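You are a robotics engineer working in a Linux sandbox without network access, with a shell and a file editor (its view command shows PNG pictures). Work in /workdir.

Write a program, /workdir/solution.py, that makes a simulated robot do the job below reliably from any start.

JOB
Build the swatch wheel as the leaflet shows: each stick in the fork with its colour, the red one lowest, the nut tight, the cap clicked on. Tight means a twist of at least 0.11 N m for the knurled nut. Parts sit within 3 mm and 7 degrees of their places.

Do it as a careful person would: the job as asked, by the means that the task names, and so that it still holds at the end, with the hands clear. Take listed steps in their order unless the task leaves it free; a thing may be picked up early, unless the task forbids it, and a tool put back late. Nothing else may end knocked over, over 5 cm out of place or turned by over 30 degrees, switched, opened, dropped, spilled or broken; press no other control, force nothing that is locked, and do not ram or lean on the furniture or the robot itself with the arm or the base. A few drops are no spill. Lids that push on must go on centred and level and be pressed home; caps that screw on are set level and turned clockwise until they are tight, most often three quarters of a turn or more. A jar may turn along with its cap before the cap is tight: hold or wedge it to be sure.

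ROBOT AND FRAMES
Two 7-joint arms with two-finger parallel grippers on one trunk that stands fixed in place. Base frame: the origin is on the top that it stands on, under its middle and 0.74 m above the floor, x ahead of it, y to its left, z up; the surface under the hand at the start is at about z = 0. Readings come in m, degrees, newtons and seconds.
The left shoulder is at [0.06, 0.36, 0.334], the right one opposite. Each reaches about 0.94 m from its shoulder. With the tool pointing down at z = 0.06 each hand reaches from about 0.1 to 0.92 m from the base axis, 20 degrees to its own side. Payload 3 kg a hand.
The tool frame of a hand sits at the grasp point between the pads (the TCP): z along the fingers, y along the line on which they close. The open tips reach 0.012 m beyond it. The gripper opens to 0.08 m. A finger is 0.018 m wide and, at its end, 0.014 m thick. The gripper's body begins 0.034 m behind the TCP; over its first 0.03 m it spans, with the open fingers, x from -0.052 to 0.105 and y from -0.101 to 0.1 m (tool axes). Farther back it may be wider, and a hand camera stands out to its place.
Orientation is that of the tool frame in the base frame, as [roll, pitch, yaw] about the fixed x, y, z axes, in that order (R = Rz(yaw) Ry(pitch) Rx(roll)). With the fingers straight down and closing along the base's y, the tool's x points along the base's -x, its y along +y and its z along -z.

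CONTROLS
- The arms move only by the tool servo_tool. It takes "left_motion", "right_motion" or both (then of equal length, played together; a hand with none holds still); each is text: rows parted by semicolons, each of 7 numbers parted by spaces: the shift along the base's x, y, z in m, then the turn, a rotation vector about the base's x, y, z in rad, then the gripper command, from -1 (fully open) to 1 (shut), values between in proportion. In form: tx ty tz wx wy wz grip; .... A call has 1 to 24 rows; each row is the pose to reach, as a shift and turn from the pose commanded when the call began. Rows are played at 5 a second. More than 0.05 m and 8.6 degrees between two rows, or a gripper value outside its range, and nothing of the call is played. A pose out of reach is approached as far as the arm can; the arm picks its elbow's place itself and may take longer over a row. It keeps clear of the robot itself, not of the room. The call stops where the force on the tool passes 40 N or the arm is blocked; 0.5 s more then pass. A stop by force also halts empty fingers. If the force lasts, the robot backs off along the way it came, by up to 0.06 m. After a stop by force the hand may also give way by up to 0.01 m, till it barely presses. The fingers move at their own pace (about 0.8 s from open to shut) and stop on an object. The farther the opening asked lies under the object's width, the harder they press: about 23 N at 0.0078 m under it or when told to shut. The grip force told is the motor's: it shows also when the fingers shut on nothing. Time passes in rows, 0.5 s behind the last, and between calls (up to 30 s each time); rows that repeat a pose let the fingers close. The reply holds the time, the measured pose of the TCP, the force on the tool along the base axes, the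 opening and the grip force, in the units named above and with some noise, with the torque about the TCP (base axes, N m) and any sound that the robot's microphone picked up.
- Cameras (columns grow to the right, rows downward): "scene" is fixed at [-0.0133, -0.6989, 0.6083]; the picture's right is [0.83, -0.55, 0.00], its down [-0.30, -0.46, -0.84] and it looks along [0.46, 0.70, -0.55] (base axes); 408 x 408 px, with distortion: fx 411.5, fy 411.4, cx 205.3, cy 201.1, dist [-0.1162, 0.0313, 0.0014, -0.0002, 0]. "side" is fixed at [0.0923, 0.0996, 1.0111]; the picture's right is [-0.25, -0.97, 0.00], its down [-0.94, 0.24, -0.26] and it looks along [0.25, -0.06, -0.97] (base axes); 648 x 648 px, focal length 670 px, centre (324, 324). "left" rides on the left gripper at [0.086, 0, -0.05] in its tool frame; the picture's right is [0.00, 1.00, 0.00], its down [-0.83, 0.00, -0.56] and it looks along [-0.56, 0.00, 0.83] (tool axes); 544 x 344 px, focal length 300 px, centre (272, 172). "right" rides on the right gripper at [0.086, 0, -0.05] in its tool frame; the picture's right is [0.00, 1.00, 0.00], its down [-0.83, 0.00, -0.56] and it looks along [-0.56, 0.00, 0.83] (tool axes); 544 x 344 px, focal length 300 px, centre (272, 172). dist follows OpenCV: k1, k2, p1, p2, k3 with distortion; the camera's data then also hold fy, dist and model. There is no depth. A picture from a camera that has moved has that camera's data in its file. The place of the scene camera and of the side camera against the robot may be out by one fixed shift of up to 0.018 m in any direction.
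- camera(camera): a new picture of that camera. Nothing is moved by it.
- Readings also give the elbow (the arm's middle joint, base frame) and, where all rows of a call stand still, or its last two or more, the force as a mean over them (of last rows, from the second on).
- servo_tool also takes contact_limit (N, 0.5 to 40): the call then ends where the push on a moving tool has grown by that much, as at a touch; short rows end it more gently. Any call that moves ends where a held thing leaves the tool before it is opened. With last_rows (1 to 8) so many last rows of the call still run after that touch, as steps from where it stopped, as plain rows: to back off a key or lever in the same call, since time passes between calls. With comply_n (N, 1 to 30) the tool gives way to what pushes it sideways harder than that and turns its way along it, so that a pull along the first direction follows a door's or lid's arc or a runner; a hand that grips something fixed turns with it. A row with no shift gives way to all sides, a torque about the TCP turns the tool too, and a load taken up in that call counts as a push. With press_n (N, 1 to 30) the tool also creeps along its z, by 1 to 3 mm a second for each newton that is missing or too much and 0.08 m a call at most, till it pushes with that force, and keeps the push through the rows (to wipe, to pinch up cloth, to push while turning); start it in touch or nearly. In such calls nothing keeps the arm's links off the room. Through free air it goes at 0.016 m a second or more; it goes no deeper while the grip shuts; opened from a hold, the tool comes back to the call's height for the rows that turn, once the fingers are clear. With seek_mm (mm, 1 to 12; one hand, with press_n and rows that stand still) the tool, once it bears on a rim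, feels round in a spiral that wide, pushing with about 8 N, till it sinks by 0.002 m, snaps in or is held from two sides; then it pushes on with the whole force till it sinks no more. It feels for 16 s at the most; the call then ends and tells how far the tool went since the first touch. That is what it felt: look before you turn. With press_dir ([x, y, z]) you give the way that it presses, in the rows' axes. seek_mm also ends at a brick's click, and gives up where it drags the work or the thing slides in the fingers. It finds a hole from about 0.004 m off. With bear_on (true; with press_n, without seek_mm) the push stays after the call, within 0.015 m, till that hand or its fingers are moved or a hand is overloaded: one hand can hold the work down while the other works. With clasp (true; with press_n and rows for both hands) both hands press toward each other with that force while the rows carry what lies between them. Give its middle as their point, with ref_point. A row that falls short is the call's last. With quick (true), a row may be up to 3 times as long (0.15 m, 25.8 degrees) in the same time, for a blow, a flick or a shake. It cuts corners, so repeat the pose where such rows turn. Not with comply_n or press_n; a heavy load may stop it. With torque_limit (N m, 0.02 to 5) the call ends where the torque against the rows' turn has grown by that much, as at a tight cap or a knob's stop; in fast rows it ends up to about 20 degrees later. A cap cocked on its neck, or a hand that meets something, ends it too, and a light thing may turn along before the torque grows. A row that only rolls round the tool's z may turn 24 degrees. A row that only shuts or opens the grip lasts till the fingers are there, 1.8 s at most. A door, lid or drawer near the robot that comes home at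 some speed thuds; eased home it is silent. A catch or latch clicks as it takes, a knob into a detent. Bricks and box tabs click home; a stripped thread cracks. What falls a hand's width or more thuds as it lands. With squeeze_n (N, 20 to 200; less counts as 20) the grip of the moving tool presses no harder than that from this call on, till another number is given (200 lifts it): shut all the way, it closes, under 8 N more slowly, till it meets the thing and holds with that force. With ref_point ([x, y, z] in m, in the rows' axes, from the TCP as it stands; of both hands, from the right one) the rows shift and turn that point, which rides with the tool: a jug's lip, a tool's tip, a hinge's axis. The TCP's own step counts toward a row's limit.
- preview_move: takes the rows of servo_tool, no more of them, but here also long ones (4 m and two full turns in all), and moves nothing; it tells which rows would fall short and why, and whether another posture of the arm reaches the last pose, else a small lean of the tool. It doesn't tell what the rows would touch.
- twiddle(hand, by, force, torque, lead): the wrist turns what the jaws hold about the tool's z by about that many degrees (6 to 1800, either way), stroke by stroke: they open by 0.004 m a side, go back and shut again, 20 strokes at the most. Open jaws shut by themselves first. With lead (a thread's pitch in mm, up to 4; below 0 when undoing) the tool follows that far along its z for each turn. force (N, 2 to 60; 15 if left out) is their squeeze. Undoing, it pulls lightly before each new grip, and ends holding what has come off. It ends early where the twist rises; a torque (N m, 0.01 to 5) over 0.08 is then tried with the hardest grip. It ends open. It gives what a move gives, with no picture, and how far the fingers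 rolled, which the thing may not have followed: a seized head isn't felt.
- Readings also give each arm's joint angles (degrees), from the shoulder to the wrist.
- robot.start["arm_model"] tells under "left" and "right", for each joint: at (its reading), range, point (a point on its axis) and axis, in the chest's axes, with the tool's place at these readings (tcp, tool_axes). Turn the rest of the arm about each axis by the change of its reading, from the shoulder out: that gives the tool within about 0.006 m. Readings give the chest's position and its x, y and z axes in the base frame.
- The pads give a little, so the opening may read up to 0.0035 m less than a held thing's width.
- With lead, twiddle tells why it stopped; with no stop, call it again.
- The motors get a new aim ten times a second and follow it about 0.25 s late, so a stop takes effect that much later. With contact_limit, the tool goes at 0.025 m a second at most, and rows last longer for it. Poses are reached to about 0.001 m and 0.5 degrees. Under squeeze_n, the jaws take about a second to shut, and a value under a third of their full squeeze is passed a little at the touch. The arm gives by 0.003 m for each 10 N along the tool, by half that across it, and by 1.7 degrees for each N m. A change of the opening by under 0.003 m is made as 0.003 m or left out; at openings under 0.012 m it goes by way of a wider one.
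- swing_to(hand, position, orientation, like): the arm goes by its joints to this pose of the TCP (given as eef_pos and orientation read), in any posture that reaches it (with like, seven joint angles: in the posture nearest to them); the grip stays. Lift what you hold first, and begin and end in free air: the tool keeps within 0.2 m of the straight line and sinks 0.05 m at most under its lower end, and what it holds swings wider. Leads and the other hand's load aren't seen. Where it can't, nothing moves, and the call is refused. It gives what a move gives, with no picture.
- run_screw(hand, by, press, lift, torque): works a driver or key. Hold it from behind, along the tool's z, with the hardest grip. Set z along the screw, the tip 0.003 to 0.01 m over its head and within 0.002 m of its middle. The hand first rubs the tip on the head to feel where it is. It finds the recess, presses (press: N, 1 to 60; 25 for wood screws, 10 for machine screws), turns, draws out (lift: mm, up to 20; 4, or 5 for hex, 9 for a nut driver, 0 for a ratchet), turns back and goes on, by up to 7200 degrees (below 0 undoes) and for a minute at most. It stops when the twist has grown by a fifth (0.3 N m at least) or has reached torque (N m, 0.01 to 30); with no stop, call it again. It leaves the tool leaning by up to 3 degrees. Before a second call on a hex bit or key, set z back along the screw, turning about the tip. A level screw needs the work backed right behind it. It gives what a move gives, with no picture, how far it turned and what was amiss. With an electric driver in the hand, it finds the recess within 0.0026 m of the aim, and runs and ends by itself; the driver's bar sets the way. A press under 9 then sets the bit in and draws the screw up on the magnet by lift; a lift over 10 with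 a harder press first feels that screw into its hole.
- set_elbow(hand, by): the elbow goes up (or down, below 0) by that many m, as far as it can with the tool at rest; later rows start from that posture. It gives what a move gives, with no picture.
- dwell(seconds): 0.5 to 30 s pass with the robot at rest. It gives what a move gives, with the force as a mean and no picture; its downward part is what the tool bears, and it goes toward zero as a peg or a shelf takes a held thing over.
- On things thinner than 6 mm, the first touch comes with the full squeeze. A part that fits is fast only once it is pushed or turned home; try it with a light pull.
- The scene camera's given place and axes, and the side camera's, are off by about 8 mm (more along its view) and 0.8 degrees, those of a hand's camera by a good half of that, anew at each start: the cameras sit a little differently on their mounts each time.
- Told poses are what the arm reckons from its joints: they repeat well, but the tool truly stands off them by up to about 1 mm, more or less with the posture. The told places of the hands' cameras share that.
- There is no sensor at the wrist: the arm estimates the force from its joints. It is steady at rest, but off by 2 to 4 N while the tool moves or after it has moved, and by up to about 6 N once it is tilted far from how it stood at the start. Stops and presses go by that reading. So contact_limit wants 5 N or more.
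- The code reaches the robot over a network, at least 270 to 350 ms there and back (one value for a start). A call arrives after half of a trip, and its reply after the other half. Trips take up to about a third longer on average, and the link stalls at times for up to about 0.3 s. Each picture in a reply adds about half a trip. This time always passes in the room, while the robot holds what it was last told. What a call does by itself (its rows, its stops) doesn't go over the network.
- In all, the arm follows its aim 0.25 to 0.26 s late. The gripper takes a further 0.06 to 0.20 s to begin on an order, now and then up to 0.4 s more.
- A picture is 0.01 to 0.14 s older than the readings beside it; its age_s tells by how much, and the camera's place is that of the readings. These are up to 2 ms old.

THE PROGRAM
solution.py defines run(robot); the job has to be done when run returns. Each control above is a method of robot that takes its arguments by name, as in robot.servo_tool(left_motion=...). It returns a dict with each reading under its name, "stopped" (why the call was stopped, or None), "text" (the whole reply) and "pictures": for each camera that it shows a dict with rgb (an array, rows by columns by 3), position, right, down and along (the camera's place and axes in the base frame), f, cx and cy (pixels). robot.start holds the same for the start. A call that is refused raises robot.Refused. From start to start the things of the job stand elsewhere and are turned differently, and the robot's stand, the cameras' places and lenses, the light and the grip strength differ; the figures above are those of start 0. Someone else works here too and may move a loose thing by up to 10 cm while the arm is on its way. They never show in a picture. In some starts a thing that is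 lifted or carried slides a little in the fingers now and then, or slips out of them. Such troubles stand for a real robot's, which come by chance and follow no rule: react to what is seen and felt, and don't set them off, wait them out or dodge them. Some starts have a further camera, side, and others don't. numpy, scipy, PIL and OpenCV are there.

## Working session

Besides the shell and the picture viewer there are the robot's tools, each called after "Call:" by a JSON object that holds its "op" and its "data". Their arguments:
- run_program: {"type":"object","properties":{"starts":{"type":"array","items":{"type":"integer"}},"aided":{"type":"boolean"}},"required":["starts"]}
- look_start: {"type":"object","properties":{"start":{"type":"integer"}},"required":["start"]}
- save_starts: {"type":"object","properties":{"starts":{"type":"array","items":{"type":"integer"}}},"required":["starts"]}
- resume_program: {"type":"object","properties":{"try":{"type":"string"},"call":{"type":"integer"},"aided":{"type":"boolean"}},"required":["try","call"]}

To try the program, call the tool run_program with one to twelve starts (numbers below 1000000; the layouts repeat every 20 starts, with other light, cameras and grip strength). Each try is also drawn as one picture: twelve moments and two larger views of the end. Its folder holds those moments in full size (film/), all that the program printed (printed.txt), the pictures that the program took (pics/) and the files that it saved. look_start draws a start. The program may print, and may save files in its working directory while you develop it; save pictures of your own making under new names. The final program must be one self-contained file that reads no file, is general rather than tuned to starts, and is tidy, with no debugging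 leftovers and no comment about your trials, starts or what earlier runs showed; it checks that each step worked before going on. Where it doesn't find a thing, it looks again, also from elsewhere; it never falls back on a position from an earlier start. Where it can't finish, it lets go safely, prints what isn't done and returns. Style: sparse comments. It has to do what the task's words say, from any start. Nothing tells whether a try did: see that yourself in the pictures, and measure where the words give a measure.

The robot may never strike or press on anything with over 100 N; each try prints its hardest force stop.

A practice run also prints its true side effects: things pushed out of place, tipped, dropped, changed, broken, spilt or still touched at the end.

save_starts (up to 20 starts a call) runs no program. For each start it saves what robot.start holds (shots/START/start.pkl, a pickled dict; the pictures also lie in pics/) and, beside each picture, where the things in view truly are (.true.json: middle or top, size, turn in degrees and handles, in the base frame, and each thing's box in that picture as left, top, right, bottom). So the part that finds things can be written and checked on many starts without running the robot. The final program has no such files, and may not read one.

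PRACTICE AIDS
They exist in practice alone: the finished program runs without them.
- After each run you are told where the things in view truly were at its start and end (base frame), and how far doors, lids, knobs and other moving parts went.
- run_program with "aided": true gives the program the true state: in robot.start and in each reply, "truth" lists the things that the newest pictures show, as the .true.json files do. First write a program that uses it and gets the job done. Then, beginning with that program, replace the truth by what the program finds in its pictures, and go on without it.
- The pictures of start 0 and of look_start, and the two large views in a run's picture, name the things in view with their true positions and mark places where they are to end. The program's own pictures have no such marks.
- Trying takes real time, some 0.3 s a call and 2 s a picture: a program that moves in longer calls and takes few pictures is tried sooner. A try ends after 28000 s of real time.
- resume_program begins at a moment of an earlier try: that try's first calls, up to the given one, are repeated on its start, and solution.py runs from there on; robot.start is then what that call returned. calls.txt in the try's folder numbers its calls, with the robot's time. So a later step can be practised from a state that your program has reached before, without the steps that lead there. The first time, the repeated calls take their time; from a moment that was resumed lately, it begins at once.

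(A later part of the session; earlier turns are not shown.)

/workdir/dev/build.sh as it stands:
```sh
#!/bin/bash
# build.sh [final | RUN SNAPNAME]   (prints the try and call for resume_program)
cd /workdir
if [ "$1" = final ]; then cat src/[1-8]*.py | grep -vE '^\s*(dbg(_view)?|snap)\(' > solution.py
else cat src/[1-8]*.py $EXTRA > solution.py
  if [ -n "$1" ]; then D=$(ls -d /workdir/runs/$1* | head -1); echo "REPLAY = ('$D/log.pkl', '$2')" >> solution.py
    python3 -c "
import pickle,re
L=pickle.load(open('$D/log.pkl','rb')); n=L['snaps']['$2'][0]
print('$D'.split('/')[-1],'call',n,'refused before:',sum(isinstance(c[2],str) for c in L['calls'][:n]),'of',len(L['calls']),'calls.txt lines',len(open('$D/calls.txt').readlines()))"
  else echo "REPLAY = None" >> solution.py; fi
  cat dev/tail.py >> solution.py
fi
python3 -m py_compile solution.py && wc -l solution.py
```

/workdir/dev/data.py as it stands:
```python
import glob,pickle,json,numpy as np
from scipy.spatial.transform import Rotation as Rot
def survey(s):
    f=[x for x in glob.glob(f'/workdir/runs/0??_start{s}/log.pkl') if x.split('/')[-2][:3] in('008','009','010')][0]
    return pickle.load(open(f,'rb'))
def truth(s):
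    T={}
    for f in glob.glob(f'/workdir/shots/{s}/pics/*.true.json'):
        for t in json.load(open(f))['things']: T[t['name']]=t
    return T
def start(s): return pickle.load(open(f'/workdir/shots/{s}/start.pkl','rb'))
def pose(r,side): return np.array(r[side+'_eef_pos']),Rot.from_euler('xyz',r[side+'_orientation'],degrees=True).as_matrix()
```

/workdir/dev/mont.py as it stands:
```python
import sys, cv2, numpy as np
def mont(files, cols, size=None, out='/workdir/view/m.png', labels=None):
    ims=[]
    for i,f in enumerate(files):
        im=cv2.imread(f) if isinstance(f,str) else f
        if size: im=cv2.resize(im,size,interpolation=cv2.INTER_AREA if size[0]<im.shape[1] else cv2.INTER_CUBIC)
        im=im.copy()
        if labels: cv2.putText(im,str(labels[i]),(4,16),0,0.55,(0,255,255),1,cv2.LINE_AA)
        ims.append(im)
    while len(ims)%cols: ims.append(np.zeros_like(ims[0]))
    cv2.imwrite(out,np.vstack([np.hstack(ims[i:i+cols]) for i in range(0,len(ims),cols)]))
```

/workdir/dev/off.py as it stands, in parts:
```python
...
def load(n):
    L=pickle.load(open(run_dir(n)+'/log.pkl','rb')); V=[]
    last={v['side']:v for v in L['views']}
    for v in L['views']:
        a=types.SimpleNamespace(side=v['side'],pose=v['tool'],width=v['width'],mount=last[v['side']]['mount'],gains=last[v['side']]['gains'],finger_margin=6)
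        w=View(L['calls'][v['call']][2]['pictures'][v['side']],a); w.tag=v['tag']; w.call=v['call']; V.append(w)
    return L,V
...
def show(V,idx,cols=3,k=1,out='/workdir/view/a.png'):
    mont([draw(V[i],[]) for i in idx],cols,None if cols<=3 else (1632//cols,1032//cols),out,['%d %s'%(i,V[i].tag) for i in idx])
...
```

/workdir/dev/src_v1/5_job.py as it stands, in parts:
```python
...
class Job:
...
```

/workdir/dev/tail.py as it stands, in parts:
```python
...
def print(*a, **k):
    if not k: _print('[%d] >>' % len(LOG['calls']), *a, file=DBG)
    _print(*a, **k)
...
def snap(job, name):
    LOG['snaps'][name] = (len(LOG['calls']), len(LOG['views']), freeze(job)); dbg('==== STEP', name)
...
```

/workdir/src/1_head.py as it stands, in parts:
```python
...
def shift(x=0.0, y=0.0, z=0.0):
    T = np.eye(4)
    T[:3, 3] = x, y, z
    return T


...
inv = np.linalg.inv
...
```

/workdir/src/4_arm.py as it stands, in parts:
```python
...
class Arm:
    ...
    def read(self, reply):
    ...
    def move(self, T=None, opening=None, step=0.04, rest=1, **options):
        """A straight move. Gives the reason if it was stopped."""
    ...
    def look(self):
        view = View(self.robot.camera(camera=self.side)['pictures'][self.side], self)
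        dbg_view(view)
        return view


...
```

```bash
cd /workdir; cat src/7_job.py; cat dev/tail.py; cat dev/off.py; cat dev/t4.py
```

```text
def tipped(held, angle):
    """A held stick after its ring has been pushed up, about the pads."""
    pivot = held @ shift(inv(held)[0, 3])
    return shift(*pivot[:3, 3]) @ turn('y', angle) @ shift(*-pivot[:3, 3]) @ held


class Job:
    def __init__(self, robot):
        self.robot = robot
        self.room = Room([Arm(robot, 'left'), Arm(robot, 'right')])
        self.lookout, self.planner = Lookout(self.room), Planner(self.room)
        self.subject = None

    # Taking and letting go

    def take(self, name, plan):
        def at_thing():
            return footing(name, room.loose[name]) @ grasp.pose

        room, arm, grasp = self.room, plan.arm, plan.grasp
        dbg('PLAN', name, arm.side, round(plan.cost, 2), 'lean', grasp.lean, grasp.pose[:3, 3] * 1e3, plan.pick, plan.place)
        self.subject = name, arm.side, grasp.lean
        room.go(arm, above(at_thing()), plan.pick)
        arm.move(opening=opening_for(name) + 0.004 * (name in COLOURS and grasp.pose[0, 3] < 0.01), rest=2)
        self.lookout.sight(arm.look(), name)
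        arm.go_on(above(at_thing(), 0.025))
        self.lookout.sight(arm.look(), name)
        arm.go_on(at_thing(), contact_limit=8)
        if grasp.shallow:
            arm.move(arm.aim @ shift(z=0.0025), contact_limit=8)
        arm.move(opening=0.0)
        narrowest, widest = (0.007, 0.015) if name in COLOURS else (2 * RADIUS[name] - 0.005, 2 * RADIUS[name] + 0.002)
        if not narrowest < arm.width < widest:
            raise Trouble('the fingers missed the %s' % title(name))
        thing = room.loose.pop(name)
        arm.holds, arm.held, arm.lean = name, inv(arm.pose) @ thing, grasp.lean
        arm.held[1, 3] -= apply(arm.held, (grasp.pose[0, 3], 0, 0) if name in COLOURS else (0, 0, HEIGHT[name] / 2))[1]
        arm.move(shift(z=0.02) @ arm.aim, step=0.01, rest=0)
        arm.move(above(arm.aim, 0.08))
        self.check_held(arm)

    def check_held(self, arm):
        if arm.width < 0.004:
            raise Trouble('the %s slipped out of the fingers' % title(arm.holds))

    def carry(self, arm, T, joints):
        self.room.go(arm, T, joints)
        arm.move()
        self.check_held(arm)

    def release(self, arm, gap=0.008):
        arm.move(opening=arm.width + gap)
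        arm.holds = None

    def set_down(self, arm, T, joints):
        name = arm.holds
        self.carry(arm, above(T), joints)
        arm.go_on(above(T, 0.01))
        arm.move(T, contact_limit=8)
        self.check_held(arm)
        self.room.loose[name] = at_rest(name, arm.pose @ arm.held)
        self.release(arm, 0.014)
        arm.move(above(arm.aim))

    def make_ready(self, name):
        """Moves a thing, or stands it up, until there is a plan to fit it. Gives that plan."""
        for _ in range(4):
            plan = self.planner.fitting(name)
            if plan and plan.cost < 5:
                return plan
            lies = name in PROFILES and not is_upright(self.room.loose[name])
            move = lies and self.planner.standing(name) or self.planner.moving(name)
            if not move or (plan and plan.cost < move.cost + 3):
                break
            self.take(name, move)
            self.set_down(move.arm, move.goal, move.place)
            self.lookout.sight(move.arm.look(), name)
        if not plan:
            raise Trouble('the %s cannot be reached' % title(name))
        return plan

    # Sticks

    def sight_held_stick(self, arm):
        view = arm.look()
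        stick, share = fit_stick(view, view.tool @ arm.held, (0.003, 0.001, 0.002, 1.0, 3, 1.0), (8, 5, 3, 2, 1.5), tip=False)
        dbg('held', (inv(view.tool @ arm.held) @ stick)[:3, 3] * 1e3, np.degrees(rotvec(inv(view.tool @ arm.held) @ stick)), share)
        if share < 0.4:
            raise Trouble('the stick is not in the fingers as it was')
        arm.held = inv(view.tool) @ stick

    def tipped_by(self, arm):
        view, angles = arm.look(), np.arange(-2, 16, 0.5)
        outline = stick_outline(apply(inv(view.tool @ arm.held), view.eye), tip=False)
        scores = outline_scores(view, outline[outline[:, 0] < 0.02], [view.tool @ tipped(arm.held, a) for a in angles])
        dbg('tipped', angles[scores.argmax()], scores.max(), scores[angles > 5].max())
        return angles[scores.argmax()]

    def thread_stick(self, k, arm):
        def over_pin(z, ahead):
            return base @ placed((0, 0, z), fork_yaw(k)) @ shift(ahead) @ inv(arm.held)

        eye = apply(inv(arm.held), arm.mount[:3, 3])
        ahead = max(0.0, 0.045 + 0.07 * eye[0] / eye[2])
        for attempt, offset in enumerate((0, 0, 0.0009, -0.0009, 0.0016, -0.0016)):
            if attempt:
                arm.go_on(threading_poses(self.room.base, k, arm.held)[0])
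            base = self.lookout.sight_base(arm.look(), [arm.pose @ arm.held])
            arm.go_on(over_pin(PIN_TOP + 0.007, ahead), rest=2)
            self.sight_held_stick(arm)
            arm.go_on(over_pin(PIN_TOP + 0.003, offset))
            dbg('hover', (inv(base) @ arm.pose @ arm.held)[:3, 3] * 1e3)
            stopped = arm.move(over_pin(PIN_TOP - 0.005, offset), step=0.002, contact_limit=6)
            self.check_held(arm)
            angle = self.tipped_by(arm)
            if not stopped and angle < 4:
                break
            arm.move(shift(z=0.012) @ arm.aim, rest=0)
            arm.held = tipped(arm.held, angle)
        else:
            raise Trouble('the stick does not go on the pin')
        arm.move(threading_poses(base, k, arm.held)[1], contact_limit=8)
        self.release(arm, 0.006)
        arm.move(shift(z=0.125 - arm.aim[2, 3]) @ arm.aim)

    def stick_is_seated(self, k, view):
        """Whether the stick lies in its fork. Its ring may still hang on the pin: the washer takes it down."""
        place = self.lookout.sight_base(view, [self.room.base @ seat(k)]) @ seat(k)
        lifts = grid(np.arange(0, 0.04, 0.0015), np.arange(0, 0.016, 0.0015), (-1.4, -0.7, 0, 0.7, 1.4))
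        poses = [place @ placed((0, 0, ring), yaw) @ spin((0, (ring - fork) / FORK_R, 0)) for ring, fork, yaw in lifts]
        scores = outline_scores(view, stick_outline(apply(inv(place), view.eye)), poses)
        home = scores[lifts[:, 1] < 0.005].max()
        dbg('seated', lifts[scores.argmax()] * [1e3, 1e3, 1], home, scores.max())
        return home > max(0.4, scores.max() - 0.05)

    def add_stick(self, colour):
        k, plan = ORDER.index(colour), self.make_ready(colour)
        self.take(colour, plan)
        self.carry(plan.arm, threading_poses(self.room.base, k, plan.arm.held)[0], plan.place)
        self.thread_stick(k, plan.arm)
        if not self.stick_is_seated(k, plan.arm.look()):
            print('not seated')
        self.room.stack += 1

    # Round parts

    def sight_held_part(self, view):
        """Updates the part's pose in the tool's frame, as it may have slid in the fingers."""
        arm = view.arm
        kind, guess = arm.holds, view.tool @ arm.held
        poses = [view.tool @ shift(x, 0, z) @ arm.held for x, z in grid(np.arange(-12, 13) * 6e-4, np.arange(-3, 8) * 1e-3)]
        best = poses[outline_scores(view, part_outline(kind, apply(inv(guess), view.eye)), poses).argmax()]
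        T, share = fit_part(view, kind, best, (0.002, 0.0005, 0.002, 0.3, 5, 0.01), (3, 2, 1.5, 1.5))
        dbg('held free', kind, (inv(guess) @ T)[:3, 3] * 1e3, np.degrees(rotvec(inv(guess) @ T)), share)
        if length(middle_of(kind, T) - middle_of(kind, guess)) < 0.002 and T[:3, 2] @ guess[:3, 2] > 0.997:
            T, share = fit_part(view, kind, guess, (0.0003, 0.0005, 0.0002, 0.1, 0.2, 0.01), (5, 3, 2, 1.5))
            dbg('held near', kind, (inv(guess) @ T)[:3, 3] * 1e3, np.degrees(rotvec(inv(guess) @ T)), share)
        if share < 0.4:
            raise Trouble('the %s is not in the fingers as it was' % kind)
        arm.held = inv(view.tool) @ T

    def bring_to_pin(self, kind):
        """Holds the part just over the pin. Gives the arm, and the base's pose turned like the part."""
        plan = self.make_ready(kind)
        arm = plan.arm
        self.take(kind, plan)
        arm.held = shift(*arm.held[:3, 3]) @ inv(pointing_down(plan.grasp.lean))
        self.carry(arm, plan.goal, plan.place)
        view = arm.look()
        base = self.lookout.sight_base(view)
        self.sight_held_part(view)
        hub = base @ turn('z', yaw_of(arm.pose @ arm.held) - yaw_of(base))
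        arm.go_on(hub @ shift(z=PIN_TOP + 0.005) @ inv(arm.held), rest=2)
        self.sight_held_part(arm.look())
        arm.go_on(hub @ shift(z=PIN_TOP + 0.002) @ inv(arm.held))
        return arm, hub

    def add_ring(self, kind):
        arm, hub = self.bring_to_pin(kind)
        if arm.move(hub @ shift(z=0.034 if kind == 'collar' else 0.0505) @ inv(arm.held), contact_limit=10):
            print('the %s does not go on the pin' % kind)
        dbg_view(View(self.robot.camera(camera=arm.side)['pictures'][arm.side], arm))
        self.release(arm)
        arm.move(shift(z=0.125 - arm.aim[2, 3]) @ arm.aim)
        arm.look()

    def add_nut(self, kind):
        arm, hub = self.bring_to_pin(kind)
        self.more(arm, hub)

    def more(self, arm, hub):
        pass

    # The whole job

    def recover(self, name):
        """Empties the hand and finds the thing again."""
        room, arm = self.room, self.room.last
        self.planner.failures[self.subject] += 1
        point = room.loose[name][:3, 3] if name in room.loose else arm.pose[:3, 3] * (1, 1, 0)
        if arm.holds and arm.width > 0.004:
            arm.rise()
            place = self.planner.setting_down(arm.holds, arm, arm.held, arm.lean)
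            if not place:
                raise Trouble('there is no free place for the %s' % title(arm.holds))
            self.set_down(arm, *place[1:])
            point = place[1][:3, 3]
        elif arm.aim[2, 3] < 0.1:
            self.release(arm, 0.01 * (arm.opening == 0))
        arm.holds = None
        self.lookout.search(name, point)

    def steps(self):
        names = ['collar'] + ORDER + ['washer', 'nut', 'cap']
        adders = [self.add_ring] + [self.add_stick] * len(ORDER) + [self.add_ring, self.add_nut]
        return ([('survey', None, lambda _: self.lookout.survey())] +
                [('ready ' + name, name, self.make_ready) for name in names] +
                [(name, name, add) for name, add in zip(names, adders)])

    def attempt(self, label, name, step):
        for _ in range(5):
            try:
                return step(name)
            except Trouble as trouble:
                print('Trying again:', trouble)
                self.recover(name)
        raise Trouble('gave up')

    def build(self):
        for step in self.steps():
            self.attempt(*step)


def run(robot):
    job = Job(robot)
    try:
        job.build()
    except Trouble as trouble:
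        print('Not finished:', trouble)


import pickle, sys, time, traceback
np.set_printoptions(precision=2, suppress=True, linewidth=200)
LOG = dict(calls=[], views=[])
import io
DBG = io.StringIO()
_print = print
def print(*a, **k):
    if not k: _print('[%d] >>' % len(LOG['calls']), *a, file=DBG)
    _print(*a, **k)
def dbg(*a):
    print('[%d]' % len(LOG['calls']), *[round(v, 4) if isinstance(v, float) else v for v in a], file=DBG)
def dbg_view(v):
    f = sys._getframe(2)
    LOG['views'].append(dict(call=len(LOG['calls']) - 1, side=v.arm.side, tool=v.tool, width=v.width, mount=v.arm.mount, gains=v.arm.gains, tag='%s:%d' % (f.f_code.co_name, f.f_lineno)))
    dbg('view', len(LOG['views']) - 1, f.f_code.co_name)
class Recorder:
    def __init__(s, robot, start):
        s.robot, s.Refused, s.start = robot, robot.Refused, start
        LOG['start'] = start
    def __getattr__(s, name):
        def call(**kw):
            try: r = getattr(s.robot, name)(**kw)
            except s.Refused as e: r = str(e)
            LOG['calls'].append((name, kw, r))
            if isinstance(r, str): raise s.Refused(r)
            return r
        return call
class _P(pickle.Pickler):
    def persistent_id(s, o):
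        if isinstance(o, Recorder): return 'robot'
        if isinstance(o, type) and o.__name__ in ('Job', 'Arm', 'Room', 'View', 'Lookout', 'Planner'): return o.__name__
    def reducer_override(s, o):
        if type(o).__name__ in ('Job', 'Arm', 'Room', 'View', 'Lookout', 'Planner'): return object.__new__, (type(o),), o.__dict__
        return NotImplemented
def freeze(job):
    f = io.BytesIO(); _P(f).dump(job); return f.getvalue()
def thaw(data, robot):
    class U(pickle.Unpickler):
        def persistent_load(s, p): return robot if p == 'robot' else globals()[p]
    return U(io.BytesIO(data)).load()
LOG['snaps'] = {}
def snap(job, name):
    LOG['snaps'][name] = (len(LOG['calls']), len(LOG['views']), freeze(job)); dbg('==== STEP', name)
_attempt, _steps, _init = Job.attempt, Job.steps, Job.__init__
def attempt(self, name, *a):
    snap(self, name); return _attempt(self, name, *a)
Job.attempt = attempt
_run = run
def run(robot):
    old = pickle.load(open(REPLAY[0], 'rb')) if REPLAY else None
    rec = Recorder(robot, old['start'] if old else robot.start)
    if old:
        n, nv, data = old['snaps'][REPLAY[1]]
        LOG['calls'], LOG['views'] = old['calls'][:n], old['views'][:nv]
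        def init(self, robot):
            _init(self, robot); other = thaw(data, robot)
            for a, b in list(zip(self.room.arms, other.room.arms)) + [(getattr(self, n), getattr(other, n)) for n in ('room', 'lookout', 'planner')]:
                for k, v in a.__dict__.items(): b.__dict__.setdefault(k, v)
            self.__dict__.update(other.__dict__)
        def steps(self):
            S = _steps(self); names = [s[0] for s in S]
            return S[names.index(REPLAY[1]):] if REPLAY[1] in names else [(REPLAY[1], None, lambda _: resumed(self))]
        Job.__init__, Job.steps = init, steps
    try: _run(rec)
    except Exception: traceback.print_exc(file=sys.stdout)
    finally:
        pickle.dump(LOG, open('log.pkl', 'wb')); open('dbg.txt', 'w').write(DBG.getvalue())
        print('calls', len(LOG['calls']), 'views', len(LOG['views']), 'cpu', round(time.process_time()))
import sys,glob,pickle,time,types; sys.path.insert(0,'/workdir/dev')
import numpy as np, cv2
dbg=dbg_view=lambda *a,**k:None
for f in sorted(glob.glob('/workdir/src/[1-8]*.py')): exec(compile(open(f).read(),f,'exec'))
from data import survey,truth,start
from mont import mont
np.set_printoptions(precision=2,suppress=True,linewidth=170)
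def told_pose(r,side):
    T=shift(*r[side+'_eef_pos']); T[:3,:3]=Rotation.from_euler('xyz',r[side+'_orientation'],degrees=True).as_matrix(); return T
def told_cam(p):
    T=shift(*p['position']); T[:3,:3]=Rotation.from_matrix(np.c_[p['right'],p['down'],p['along']]).as_matrix(); return T
def old_views(log):
    arms={}; out=[]
    for l in log:
        side=l['side']; pic=l['pic'] if 'pic' in l else l['pictures'][side]; T=told_pose(l['arm'],side)
        if side not in arms:
            m=np.median(pic['rgb'].reshape(-1,3),0)/TABLE_TINT
            arms[side]=types.SimpleNamespace(mount=inv(T)@told_cam(pic),gains=(m.mean()/m).astype('float32'),finger_margin=50,side=side)
        a=arms[side]; a.pose=T; a.width=l['arm'][side+'_gripper_width']; out.append(View(pic,a))
    return out
def draw(view,items,k=1,crop=None,rot=True):
    im=cv2.resize((255*(np.clip(view.image(),0,255)/255)**.8).astype('uint8')[:,:,::-1],None,fx=k,fy=k,interpolation=cv2.INTER_CUBIC)
    for P,col in items:
        for u,v in (view.project(P)+.5)*k-.5:
            if 0<=u<im.shape[1]-1 and 0<=v<im.shape[0]-1: im[int(round(v)),int(round(u))]=col
    if crop is not None:
        u,v=((view.project(np.array(crop[0]))+.5)*k).astype(int); im=cv2.getRectSubPix(im,crop[1],(float(u),float(v)))
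    return cv2.rotate(im,cv2.ROTATE_180) if rot else im
def run_dir(n): return sorted(glob.glob('/workdir/runs/%s*'%n))[-1]
def load(n):
    L=pickle.load(open(run_dir(n)+'/log.pkl','rb')); V=[]
    last={v['side']:v for v in L['views']}
    for v in L['views']:
        a=types.SimpleNamespace(side=v['side'],pose=v['tool'],width=v['width'],mount=last[v['side']]['mount'],gains=last[v['side']]['gains'],finger_margin=6)
        w=View(L['calls'][v['call']][2]['pictures'][v['side']],a); w.tag=v['tag']; w.call=v['call']; V.append(w)
    return L,V
def pts(T,o): return apply(T,o[:,:3])
def show(V,idx,cols=3,k=1,out='/workdir/view/a.png'):
    mont([draw(V[i],[]) for i in idx],cols,None if cols<=3 else (1632//cols,1032//cols),out,['%d %s'%(i,V[i].tag) for i in idx])
def recal(L,V,B=None,upto=None,verbose=False):
    B=L['base'] if B is None else B
    for side in ('left','right'):
        W=[v for v in V if v.arm.side==side]; seen=[]
        for v in W:
            if upto is not None and v.call>upto: continue
            b,sh=fit_base(v,B,loose=True)
            if sh>.75 and v.colours(pts(b,base_outline(v,b,())))[1].mean()>.55: seen.append((v.tool,inv(v.camera)@b))
        told=W[0].arm.mount
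        def misses(x):
            rows=[x[:3]/.01,x[3:6]/.015,x[8:9]/.0002]
            for tool,base in seen:
                e=inv(placed(x[6:9],x[9]))@tool@nudged(told,x)@base; far=length(base[:3,3])**2
                rows+=[e[:3,3]/(.0003+far*np.array([.003,.003,.008])),rotvec(e)/(.015,.015,.003)]
            return np.concatenate(rows)
        f=least_squares(misses,np.r_[np.zeros(6),B[:3,3],yaw_of(B)],loss='soft_l1',x_scale=[.001]*9+[.1])
        if verbose: print(side,len(seen),f.x[:9]*1e3,'cost %.1f'%f.cost)
        for v in W: v.arm.mount=nudged(told,f.x)
    return placed((*f.x[6:8],0),f.x[9])
def zoom(v,c,outl,size=270,span=.04):
    k=size/(span*300/length(v.eye-c)); im=draw(v,[],k,(c,(size,size)),rot=False)
    for P,col in outl:
        for u in (v.project(P)-v.project(c))*k+(size-1)/2: cv2.circle(im,tuple(int(round(a)) for a in u),1,col,-1)
    return cv2.rotate(im,cv2.ROTATE_180)
def zpart(v,kind,T,**k): return zoom(v,middle_of(kind,T),[(pts(T,part_outline(kind,apply(inv(T),v.eye))),(0,0,255))],**k)
from off import *
W=pickle.load(open('/workdir/dev/world.pkl','rb'))
def make(s):
    rb=types.SimpleNamespace(start=start(s)); job=Job(rb); room=job.room; T=truth(s)
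    room.base=placed((*W[s]['base'][:2,3],0),180); room.leaflet=W[s]['leaf']
    room.loose={n.split()[0]:placed((*t['centre'][:2],.017),t['yaw'])@shift(-.0555) for n,t in T.items() if 'stick' in n}
    room.racks=list(room.loose.values())
    room.loose.update({n.split()[1]:shift(*t['centre'][:2]) for n,t in T.items() if 'stick' not in n})
    if W[s]['cap'] is not None and room.leaflet_gap(W[s]['cap'][None,:3,3])[0]>0: room.loose['cap']=at_rest('cap',W[s]['cap'])
    return job
def desc(p): return '%s%d%s%s(%.1f)'%(p.arm.side[0],p.grasp.lean,'s'*p.grasp.shallow,'@%.0f'%(p.grasp.pose[0,3]*1e3) if p.grasp.pose[0,3]>.01 and p.cost>3 else '',p.cost)
if __name__=='__main__':
  for s in map(int,sys.argv[1:]) if sys.argv[1:] else range(20):
    t0=time.time(); job=make(s); room=job.room; P=job.planner; out=[]
    for name in ['collar']+ORDER+['washer','nut','cap']:
        if name not in room.loose: continue
        o=[]
        for _ in range(4):
            plan=P.fitting(name)
            if plan and plan.cost<5: break
            lies=name in PROFILES and not is_upright(room.loose[name])
            move=lies and P.standing(name) or P.moving(name)
            if not move or (plan and plan.cost<move.cost+3): break
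            held=inv(footing(name,room.loose[name])@move.grasp.pose)@room.loose[name]
            room.loose[name]=at_rest(name,move.goal@held); o.append(desc(move)+'>%s'%(room.loose[name][:2,3]*100).round().astype(int))
        if o or not plan or plan.cost>3: out.append('| %s %s %s'%(name,' '.join(o),desc(plan) if plan else 'NONE!!'))
    print(s,' '.join(out),'%.0fs'%(time.time()-t0),flush=True)
```

```bash
cd /workdir; cat > dev/x3.py <<'EOF'


def more(self, arm, hub):
    self.tmp = arm, hub
    snap(self, 'nut hover')
    arm.move(hub @ shift(z=0.058) @ inv(arm.held), contact_limit=6, step=0.004)
    print(arm.reply['text'])
    print('nut z', (inv(hub) @ arm.pose @ arm.held)[:3, 3] * 1e3)
    arm.look()
Job.more = more
EOF
EXTRA=dev/x3.py dev/build.sh
```

```text
1614 solution.py
```

Call:
{"op": "run_program", "data": {"starts": [0]}}

```text
start 0: the program ran to its end; ended at 698 s after 455 calls; force stops 0; side effects: sw nut is still touched; picture: runs/026_start0/film.png
truly, at the start (base frame, m): hub collar middle [0.475, 0.249, 0.006], turned -8.0 degrees; red display stick middle [0.335, 0.25, 0.018], turned 20.0 degrees; orange display stick middle [0.39, -0.196, 0.018], turned -2.0 degrees; yellow display stick middle [0.301, 0.34, 0.018], turned 20.0 degrees; green display stick middle [0.357, 0.19, 0.018], turned 20.0 degrees; teal display stick middle [0.387, -0.26, 0.018], turned -2.0 degrees; blue display stick middle [0.324, 0.28, 0.018], turned 20.0 degrees; purple display stick middle [0.392, -0.164, 0.018], turned -2.0 degrees; pink display stick middle [0.385, -0.324, 0.018], turned -2.0 degrees; white display stick middle [0.346, 0.22, 0.018], turned 20.0 degrees; beige display stick middle [0.389, -0.228,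 0.018], turned -2.0 degrees; brown display stick middle [0.313, 0.31, 0.018], turned 20.0 degrees; grey display stick middle [0.368, 0.16, 0.018], turned 20.0 degrees; black display stick middle [0.386, -0.292, 0.018], turned -2.0 degrees; hub washer middle [0.139, 0.234, 0.004], turned 62.0 degrees; knurled nut middle [0.35, -0.38, 0.006], turned -147.0 degrees
truly, at the end (base frame, m): hub collar middle [0.32, 0.0, 0.018], turned -10.0 degrees; red display stick middle [0.264, 0.0, 0.026], turned -180.0 degrees; orange display stick middle [0.27, 0.026, 0.028], turned 152.0 degrees; yellow display stick middle [0.288, 0.046, 0.03], turned 125.0 degrees; green display stick middle [0.313, 0.055, 0.032], turned 97.0 degrees; teal display stick middle [0.339, 0.052, 0.034], turned 69.0 degrees; blue display stick middle [0.361, 0.037, 0.036], turned 42.0 degrees; purple display stick middle [0.374, 0.013, 0.039], turned 14.0 degrees; pink display stick middle [0.374, -0.013, 0.041], turned -14.0 degrees; white display stick middle [0.362, -0.037, 0.043], turned -41.0 degrees; beige display stick middle [0.34, -0.052, 0.045], turned -69.0 degrees; brown display stick middle [0.313, -0.056, 0.047], turned -97.0 degrees; grey display stick middle [0.288, -0.046, 0.049], turned -125.0 degrees; black display stick middle [0.271, -0.026, 0.051], turned -152.0 degrees; hub washer middle [0.32, 0.0, 0.053], turned 166.0 degrees; knurled nut middle [0.32, -0.001, 0.084], turned -67.0 degrees
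Trying again: the cap lies another way
Trying again: the cap lies another way
time: 697.4
left_eef_pos: [0.3189, -0.0007, 0.0915]
left_orientation: [179.9, -0.2, 179.9]
left_contact_force: [0.3, 1.6, 0.3]
left_ft_torque: [-0.29, 0.05, -0.03]
left_gripper_width: 0.0238
left_gripper_force: 22.5
left_joint angles: [54.7, 11.2, -0.3, 147.8, 0.5, 21.1, 53.8]
left_elbow: [0.1431, 0.2441, 0.6279]
right_eef_pos: [0.2802, -0.4199, 0.7003]
right_orientation: [-179.9, 0.1, -135.1]
right_contact_force: [0.1, 0.1, 0.2]
right_ft_torque: [0.05, 0.17, -0.26]
right_gripper_width: 0.0158
right_gripper_force: 0.1
right_joint angles: [-13.3, -39.7, -0.8, 96.9, -0.6, 122.6, -59.1]
right_elbow: [-0.0752, -0.329, 0.6301]
left joints allow a turn about the tool's z of: [310.0, -70.0]
chest position: [-0.0, -0.0001, 0.334]
chest axes: [[1.0, 0.0, 0.0], [0.0, 1.0, 0.0], [0.0, 0.0, 1.0]]
stopped in row 3 (left hand): the force on the tool changed by as much as was asked; the commanded pose now lies on the row's line, as far along as the tool got
nut z [-0.12 -0.27 77.61]
calls 455 views 123 cpu 37
```

```bash
cd /workdir; grep -n -A200 "STEP ready cap" runs/026_start0/dbg.txt | grep -v "^[0-9]*-\[[0-9]*\]   [lr] " | cut -c1-200 | head -50; grep -A100 "STEP washer" runs/026_start0/dbg.txt | cut -c1-170
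```

```text
126:[80] ==== STEP ready cap
127-[80] PLAN cap right 1.25 lean -22 [ 2.   0.  16.5] [  40.63  -10.83   11.8   167.86   32.12   40.39 -152.49] [-24.88  21.18   6.   128.47  50.14  61.65  33.78]
132-[85] view 21 take
133-[85] part cap [ 162.97 -119.34    7.76] [-0.15  1.49  0.07] 0.865
135-[87] view 22 take
136-[87] part cap [ 177.05 -121.11    8.08] [14.08 -1.76  0.32] 0.6694
137-[87] >> Trying again: the cap lies another way
142-[92] view 23 view_from
143-[92] search found cap [ 163.62 -119.44    7.7 ]
144-[92] PLAN cap left 1.78 lean -22 [ 2.   0.  16.5] [  64.3    18.96    3.93  127.29   24.46   47.6  -138.05] [  77.48   58.    -23.32   87.15    4.6    -7.38 -157.1 ]
150-[98] view 24 take
151-[98] part cap [ 162.23 -119.19    7.78] [-1.39  0.25  0.08] 0.8567
153-[100] view 25 take
154-[100] part cap [ 161.08 -119.28    7.99] [-1.15 -0.09  0.21] 0.7244
166-[112] view 26 make_ready
167-[112] part cap [ 539.21 -381.39    7.71] [1.74 7.56 7.71] 0.574
168-[112] >> Trying again: the cap lies another way
173-[117] view 27 view_from
174-[117] search found cap [ 528.43 -385.22   -0.01]
175-[117] ==== STEP collar
176-[117] PLAN collar left 0.1 lean 0 [ 0.  0. 14.] [ 14.98   5.44   0.   151.19   0.    23.36  14.97] [ 54.24   5.71   0.   148.35   0.    25.93  54.24]
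181-[122] view 28 take
182-[122] part collar [473.9  248.81  -0.02] [ 0.29 -0.43 -0.  ] 0.7662
184-[124] view 29 take
185-[124] part collar [473.78 248.71  -0.06] [-0.12 -0.1  -0.04] 0.7339
192-[131] view 30 bring_to_pin
193-[131] base [319.53  -0.41  -0.19] [ 0.01  0.   -0.01] 1.0
194-[131] held free collar [0.58 0.17 0.19] [-0.04  1.49  0.  ] 0.7566
195-[131] held near collar [0.55 0.16 0.34] [-0.    0.12 -0.  ] 0.7345
197-[133] view 31 bring_to_pin
198-[133] held free collar [-1.43 -0.03  0.66] [-0.01  2.    0.  ] 0.898
199-[133] held near collar [-0.05  0.   -0.02] [-0.    0.11  0.  ] 0.8464
202-[136] view 32 attempt
205-[139] view 33 add_ring
206-[139] ==== STEP red
207-[139] PLAN red right 0.64 lean 0 [40.  0.  8.] [ 66.74  33.62   0.01 102.52   0.02  43.89  46.02] [  58.6     3.04   -0.    152.48   -0.01   24.49 -121.4 ]
213-[145] view 34 take
214-[145] stick red [ 1.06  0.13 -0.14] 0.9815 [0.83 0.21 0.23]
216-[147] view 35 take
217-[147] stick red [0.22 0.07 0.35] 0.9352 [0.67 0.3  0.31]
224-[154] view 36 thread_stick
225-[154] base [319.88  -0.4   -0.25] [ 0.    0.   -0.06] 0.9977
227-[156] view 37 sight_held_stick
228-[156] held [-0.23 -0.06  0.33] [ 0.01 -0.1   0.28] 0.8167
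230-[157] hover [ 0.24  0.06 82.03]
232-[159] view 38 tipped_by
233-[159] tipped -1.0 0.5002 0.1088
237-[163] view 39 add_stick
238-[163] base [320.01   0.19   0.19] [0.   0.   0.02] 1.0
239-[163] seated [3.  1.5 0. ] 0.8682 0.8682
[418] ==== STEP washer
[418] PLAN washer left 0.0 lean 0 [ 0.  0. 14.] [  4.32   0.78   0.   157.95   0.01  21.26   4.31] [ 54.26   5.67   0.   148.41   0.    25.91  54.25]
[419]   l [449.3 330.4 113.9] w 0.0162 F [-0.7 -0.5 -1.4] q [ 16.8   0.8 -12.3 158.    0.8  21.4   3.5] 
[420]   l [449.4 330.2 113.9] w 0.0403 F [-0.6 -0.4 -1.4] q [ 16.8   0.8 -12.3 158.    0.7  21.4   3.6] 
[421] view 112 take
[421] part washer [449.94 330.52  -0.08] [ 0.04  0.03 -0.01] 0.8673
[422]   l [449.2 330.   38.6] w 0.0403 F [0.1 0.8 0.1] q [ 13.2  16.4  -6.  155.5  12.3   8.5  -4.9] 
[423] view 113 take
[423] part washer [450.39 330.85  -0.22] [ 0.45  0.33 -0.14] 0.8559
[424]   l [450.3 330.7  13.7] w 0.0403 F [-1.3  0.6 -0.2] q [ 10.3  21.7  -2.9 153.9  14.    4.7  -6.5] 
[425]   l [450.3 330.6  13.8] w 0.0254 F [-1.3  0.7 -0.1] q [ 10.3  21.7  -2.8 153.9  14.    4.7  -6.5] 
[426]   l [450.7 330.4  34.2] w 0.0254 F [0.6 1.8 1.2] q [ 12.6  17.5  -5.4 155.1  12.6   7.8  -5.3] 
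[427]   l [450.1 331.5 114. ] w 0.0254 F [0.5 0.4 1.6] q [ 18.3   0.8 -14.  157.8   0.9  21.4   3.2] 
[428]   l [318.6  -0.3 123.5] w 0.0254 F [1.  1.9 0.2] q [ 53.2   5.8   1.1 148.3  -0.6  25.9  54.7] 
[429]   l [319.1   0.1 123.5] w 0.0254 F [0.  3.  0.7] q [ 53.    5.7   1.2 148.4  -0.2  25.8  54.2] 
[430] view 114 bring_to_pin
[430] base [319.43  -0.5   -0.1 ] [ 0.01  0.   -0.07] 0.9976
[430] held free washer [-0.71  0.21  0.72] [-0.01  1.44  0.  ] 0.8595
[430] held near washer [0.24 0.24 0.16] [-0.    0.12 -0.  ] 0.8381
[431]   l [319.2  -0.6  97.9] w 0.0254 F [ 1.6  0.8 -1.2] q [ 52.9  10.1   1.3 148.1  -0.4  21.8  54.4] 
[432] view 115 bring_to_pin
[432] held free washer [-1.4  -0.04  0.88] [-0.01  1.31  0.  ] 0.8844
[432] held near washer [-0.02  0.01 -0.  ] [-0.    0.12 -0.  ] 0.8304
[433]   l [319.3  -0.7  94.9] w 0.0254 F [-0.2  0.1 -0.5] q [ 52.9  10.6   1.3 148.   -0.5  21.3  54.5] 
[434]   l [319.3  -0.4  64.1] w 0.0254 F [ 2.1  0.3 -0.2] q [ 53.   16.    1.1 147.3  -0.9  16.7  54.8] 
[435] view 116 attempt
[436]   l [319.2  -0.4  64.2] w 0.0333 F [ 2.1  0.4 -0.2] q [ 53.   16.    1.1 147.3  -0.9  16.7  54.8] 
[437]   l [319.1  -0.5 125.3] w 0.0333 F [-0.9  0.5 -0.5] q [ 52.5   5.5   1.8 148.3  -0.3  26.1  54.3] 
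[438] view 117 add_ring
[438] ==== STEP nut
[438] PLAN nut left 1.22 lean 0 [ 0.  0. 14.] [ 68.59  64.68   0.    48.25   0.    67.06 -11.41] [ 54.25   5.75   0.   148.29   0.    25.95  54.25]
[439]   l [ 350.  -380.7  114.2] w 0.0333 F [-1.   1.2  1.9] q [ 67.   65.2   3.3  47.3  -3.2  67.6 -10.1] 
[440]   l [ 350.2 -380.6  114.2] w 0.0393 F [0.3 1.5 1. ] q [ 67.   65.2   3.4  47.4  -3.3  67.6 -10.5] 
[441] view 118 take
[441] part nut [ 349.13 -380.98   -0.02] [-0.98 -0.91  0.  ] 0.9443
[442]   l [ 348.6 -381.1   39.2] w 0.0393 F [1.6 1.1 1.3] q [ 67.2  74.2   3.4  42.   -3.6  64.  -10.4] 
[443] view 119 take
[443] part nut [ 349.12 -380.87    0.08] [-0.    0.11  0.1 ] 0.9355
[444]   l [ 348.8 -380.9   14.3] w 0.0393 F [1.5 1.3 2.2] q [ 67.3  78.5   3.4  37.6  -3.7  64.  -10.5] 
[445]   l [ 348.8 -380.9   14.2] w 0.0238 F [1.5 1.3 2.2] q [ 67.3  78.5   3.4  37.6  -3.7  64.  -10.5] 
[446]   l [ 349.5 -380.7   34.1] w 0.0238 F [0.9 0.4 0.3] q [ 67.1  74.9   3.5  41.3  -3.7  63.9 -10.5] 
[447]   l [ 349.2 -380.4  114. ] w 0.0238 F [ 2.2  0.8 -1.8] q [ 66.7  65.    4.   47.7  -3.9  67.5 -10.3] 
[448]   l [319.   -0.4 123.7] w 0.0238 F [ 1.8  0.3 -0.4] q [ 55.    5.8  -0.7 148.2   0.4  26.1  53.9] 
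[449]   l [319.   -0.7 123.7] w 0.0238 F [ 1.8  0.3 -0.4] q [ 55.    5.9  -0.6 148.2   0.4  26.1  53.9] 
[450] view 120 bring_to_pin
[450] base [319.16  -0.26   0.03] [0.01 0.   0.03] 0.9967
[450] held free nut [0.16 0.16 0.32] [ 0.01 -0.6  -0.  ] 0.9291
[450] held near nut [0.19 0.16 0.2 ] [ 0.   -0.06 -0.  ] 0.8925
[451]   l [318.4  -0.1  98.2] w 0.0238 F [1.8 1.1 0.5] q [ 54.8  10.   -0.4 148.1   0.5  22.   53.9] 
[452] view 121 bring_to_pin
[452] held free nut [-0.72 -0.04  0.49] [ 0.04 -0.11 -0.  ] 0.9559
[452] held near nut [-0.05 -0.01  0.06] [ 0.   -0.08  0.  ] 0.8878
[453]   l [319.3  -1.2  94.8] w 0.0238 F [-0.9  1.2  0.9] q [ 54.8  10.7  -0.4 147.9   0.5  21.6  53.8] 
[453] ==== STEP nut hover
[454]   l [318.9  -0.7  91.5] w 0.0238 F [0.3 1.6 0.3] q [ 54.7  11.2  -0.3 147.8   0.5  21.1  53.8] stopped in row 3 (left hand): the force on the tool changed by as muc
[454] >> time: 697.4
left_eef_pos: [0.3189, -0.0007, 0.0915]
left_orientation: [179.9, -0.2, 179.9]
left_contact_force: [0.3, 1.6, 0.3]
left_ft_torque: [-0.29, 0.05, -0.03]
left_gripper_width: 0.0238
left_gripper_force: 22.5
left_joint angles: [54.7, 11.2, -0.3, 147.8, 0.5, 21.1, 53.8]
left_elbow: [0.1431, 0.2441, 0.6279]
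right_eef_pos: [0.2802, -0.4199, 0.7003]
right_orientation: [-179.9, 0.1, -135.1]
right_contact_force: [0.1, 0.1, 0.2]
right_ft_torque: [0.05, 0.17, -0.26]
right_gripper_width: 0.0158
right_gripper_force: 0.1
right_joint angles: [-13.3, -39.7, -0.8, 96.9, -0.6, 122.6, -59.1]
right_elbow: [-0.0752, -0.329, 0.6301]
left joints allow a turn about the tool's z of: [310.0, -70.0]
chest position: [-0.0, -0.0001, 0.334]
chest axes: [[1.0, 0.0, 0.0], [0.0, 1.0, 0.0], [0.0, 0.0, 1.0]]
stopped in row 3 (left hand): the force on the tool changed by as much as was asked; the commanded pose now lies on the row's line, as far along as the tool got
[454] >> nut z [-0.12 -0.27 77.61]
[455] view 122 more
```

View /workdir/runs/026_start0/film.png

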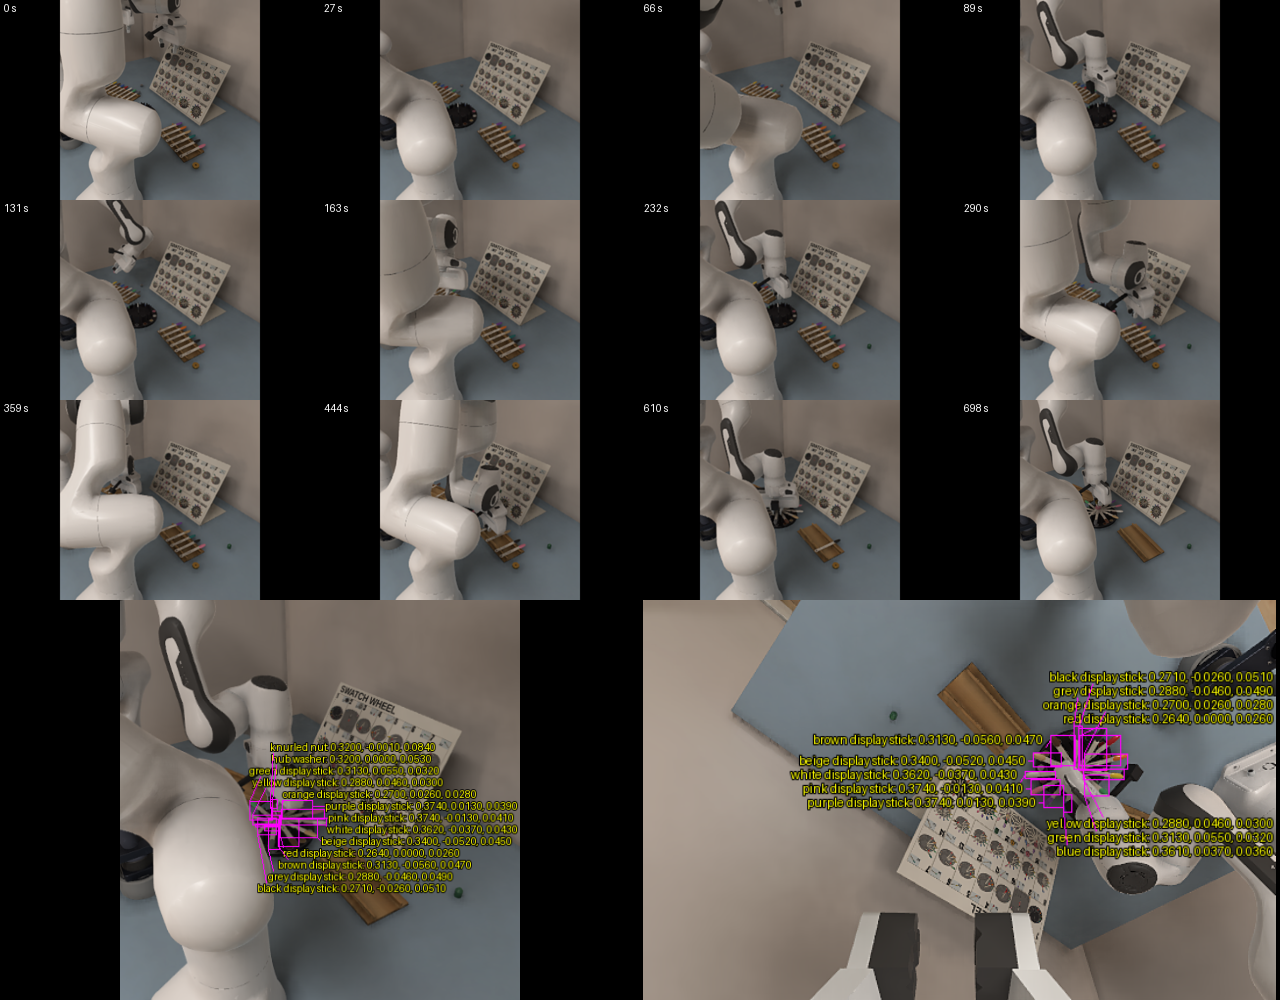

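```bash
cd /workdir; cat > dev/x3.py <<'EOF'


def resumed(self):
    arm, hub = self.tmp
    arm.move(hub @ shift(z=0.075) @ inv(arm.held), contact_limit=6, step=0.002)
    print('nut z', (inv(hub) @ arm.pose @ arm.held)[:3, 3] * 1e3, arm.force)
    arm.look()
    for k in range(2):
        r = self.robot.twiddle(hand=arm.side, by=360, force=15, torque=0.06, lead=1.0)
        arm.read(r); arm.aim = arm.pose.copy()
        print('\n'.join(l for l in r['text'].split('\n') if not l.startswith(('right_', 'chest', 'left_elbow'))))
        print('nut z', (inv(hub) @ arm.pose @ arm.held)[:3, 3] * 1e3)
        arm.look()
EOF
EXTRA=dev/x3.py dev/build.sh 026 'nut hover'; cd dev; python3 -c "
from off import *
L,V=load('026'); show(V,[21,22,25,26,116,117,121,122],cols=4)"
```

```text
026_start0 call 453 refused before: 0 of 455 calls.txt lines 455
1617 solution.py
```

View /workdir/view/a.png

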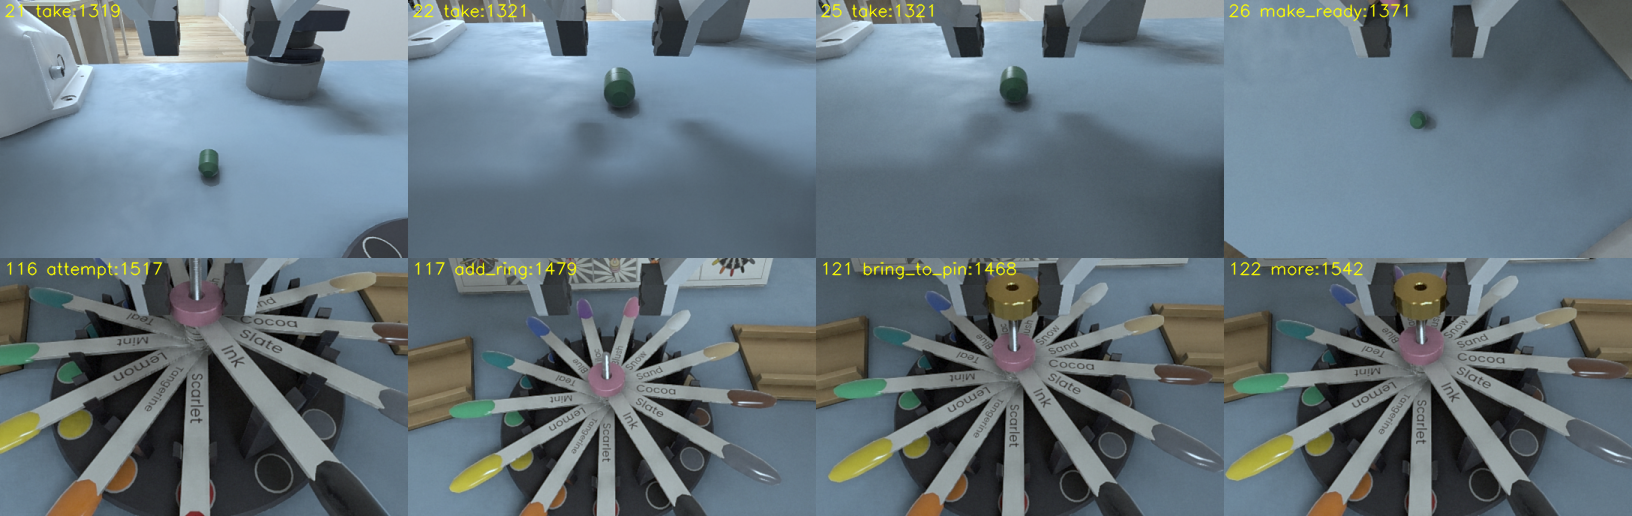

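Call:
{"op": "resume_program", "data": {"try": "026_start0", "call": 453}}

```text
start 0: the program ran to its end; ended at 770 s after 6 calls; force stops 0; side effects: none; picture: runs/027_start0/film.png
truly, at the start (base frame, m): hub collar middle [0.475, 0.249, 0.006], turned -8.0 degrees; red display stick middle [0.335, 0.25, 0.018], turned 20.0 degrees; orange display stick middle [0.39, -0.196, 0.018], turned -2.0 degrees; yellow display stick middle [0.301, 0.34, 0.018], turned 20.0 degrees; green display stick middle [0.357, 0.19, 0.018], turned 20.0 degrees; teal display stick middle [0.387, -0.26, 0.018], turned -2.0 degrees; blue display stick middle [0.324, 0.28, 0.018], turned 20.0 degrees; purple display stick middle [0.392, -0.164, 0.018], turned -2.0 degrees; pink display stick middle [0.385, -0.324, 0.018], turned -2.0 degrees; white display stick middle [0.346, 0.22, 0.018], turned 20.0 degrees; beige display stick middle [0.389, -0.228, 0.018], turned -2.0 degrees; brown display stick middle [0.313, 0.31, 0.018], turned 20.0 degrees; grey display stick middle [0.368, 0.16, 0.018], turned 20.0 degrees; black display stick middle [0.386, -0.292, 0.018], turned -2.0 degrees; hub washer middle [0.139, 0.234, 0.004], turned 62.0 degrees; knurled nut middle [0.35, -0.38, 0.006], turned -147.0 degrees
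truly, at the end (base frame, m): hub collar middle [0.32, 0.001, 0.018], turned -11.0 degrees; red display stick middle [0.263, 0.001, 0.026], turned 179.0 degrees; orange display stick middle [0.27, 0.027, 0.028], turned 151.0 degrees; yellow display stick middle [0.288, 0.047, 0.03], turned 124.0 degrees; green display stick middle [0.313, 0.057, 0.032], turned 96.0 degrees; teal display stick middle [0.339, 0.053, 0.034], turned 68.0 degrees; blue display stick middle [0.361, 0.037, 0.036], turned 41.0 degrees; purple display stick middle [0.374, 0.013, 0.039], turned 13.0 degrees; pink display stick middle [0.373, -0.013, 0.041], turned -14.0 degrees; white display stick middle [0.361, -0.036, 0.043], turned -41.0 degrees; beige display stick middle [0.338, -0.051, 0.045], turned -69.0 degrees; brown display stick middle [0.312, -0.055, 0.047], turned -97.0 degrees; grey display stick middle [0.287, -0.045, 0.049], turned -125.0 degrees; black display stick middle [0.27, -0.024, 0.051], turned -153.0 degrees; hub washer middle [0.319, 0.001, 0.053], turned 165.0 degrees; knurled nut middle [0.319, 0.001, 0.069], turned -72.0 degrees
nut z [ 0.18 -0.57 77.41] [0.2 1.1 0.5]
time: 726.0
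left_eef_pos: [0.319, -0.0001, 0.0876]
left_orientation: [-179.7, 0.2, 0.2]
left_contact_force: [-0.7, 1.4, -2.2]
left_mean force: [-0.66, 1.37, -1.91]
left_ft_torque: [-0.18, 0.02, -0.04]
left_gripper_width: 0.0373
left_gripper_force: 0.0
left_joint angles: [14.1, 15.3, 36.2, 146.8, -23.8, 22.9, -108.4]
fingers rolled: 360.0
strokes: 3
nut z [-0.39  0.06 73.72]
time: 769.3
left_eef_pos: [0.3178, 0.0014, 0.0845]
left_orientation: [179.7, 0.4, -18.6]
left_contact_force: [-0.3, 0.9, 0.3]
left_mean force: [-0.03, 0.89, 0.29]
left_ft_torque: [-0.1, -0.09, -0.17]
left_gripper_width: 0.0366
left_gripper_force: 0.0
left_joint angles: [-5.9, 22.8, 53.2, 145.5, -42.0, 26.8, -114.7]
fingers rolled: 360.0
strokes: 4
nut z [-1.7   1.51 70.62]
calls 459 views 125 cpu 1
```

```bash
cd /workdir/dev; python3 -c "
from off import *
L,V=load('027'); show(V,[122,123,124],cols=3)"; cat ../runs/027_start0/calls.txt | tail -7 | cut -c1-200; ls ../runs/027_start0/film
```

```text
453 696.0 s servo_tool
454 697.8 s servo_tool
455 698.1 s camera
456 726.0 s twiddle
457 726.4 s camera
458 769.3 s twiddle
459 769.6 s camera
00_0s.png
01_27s.png
02_66s.png
03_89s.png
04_146s.png
05_183s.png
06_261s.png
07_322s.png
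08_444s.png
09_549s.png
10_726s.png
11_770s.png
```

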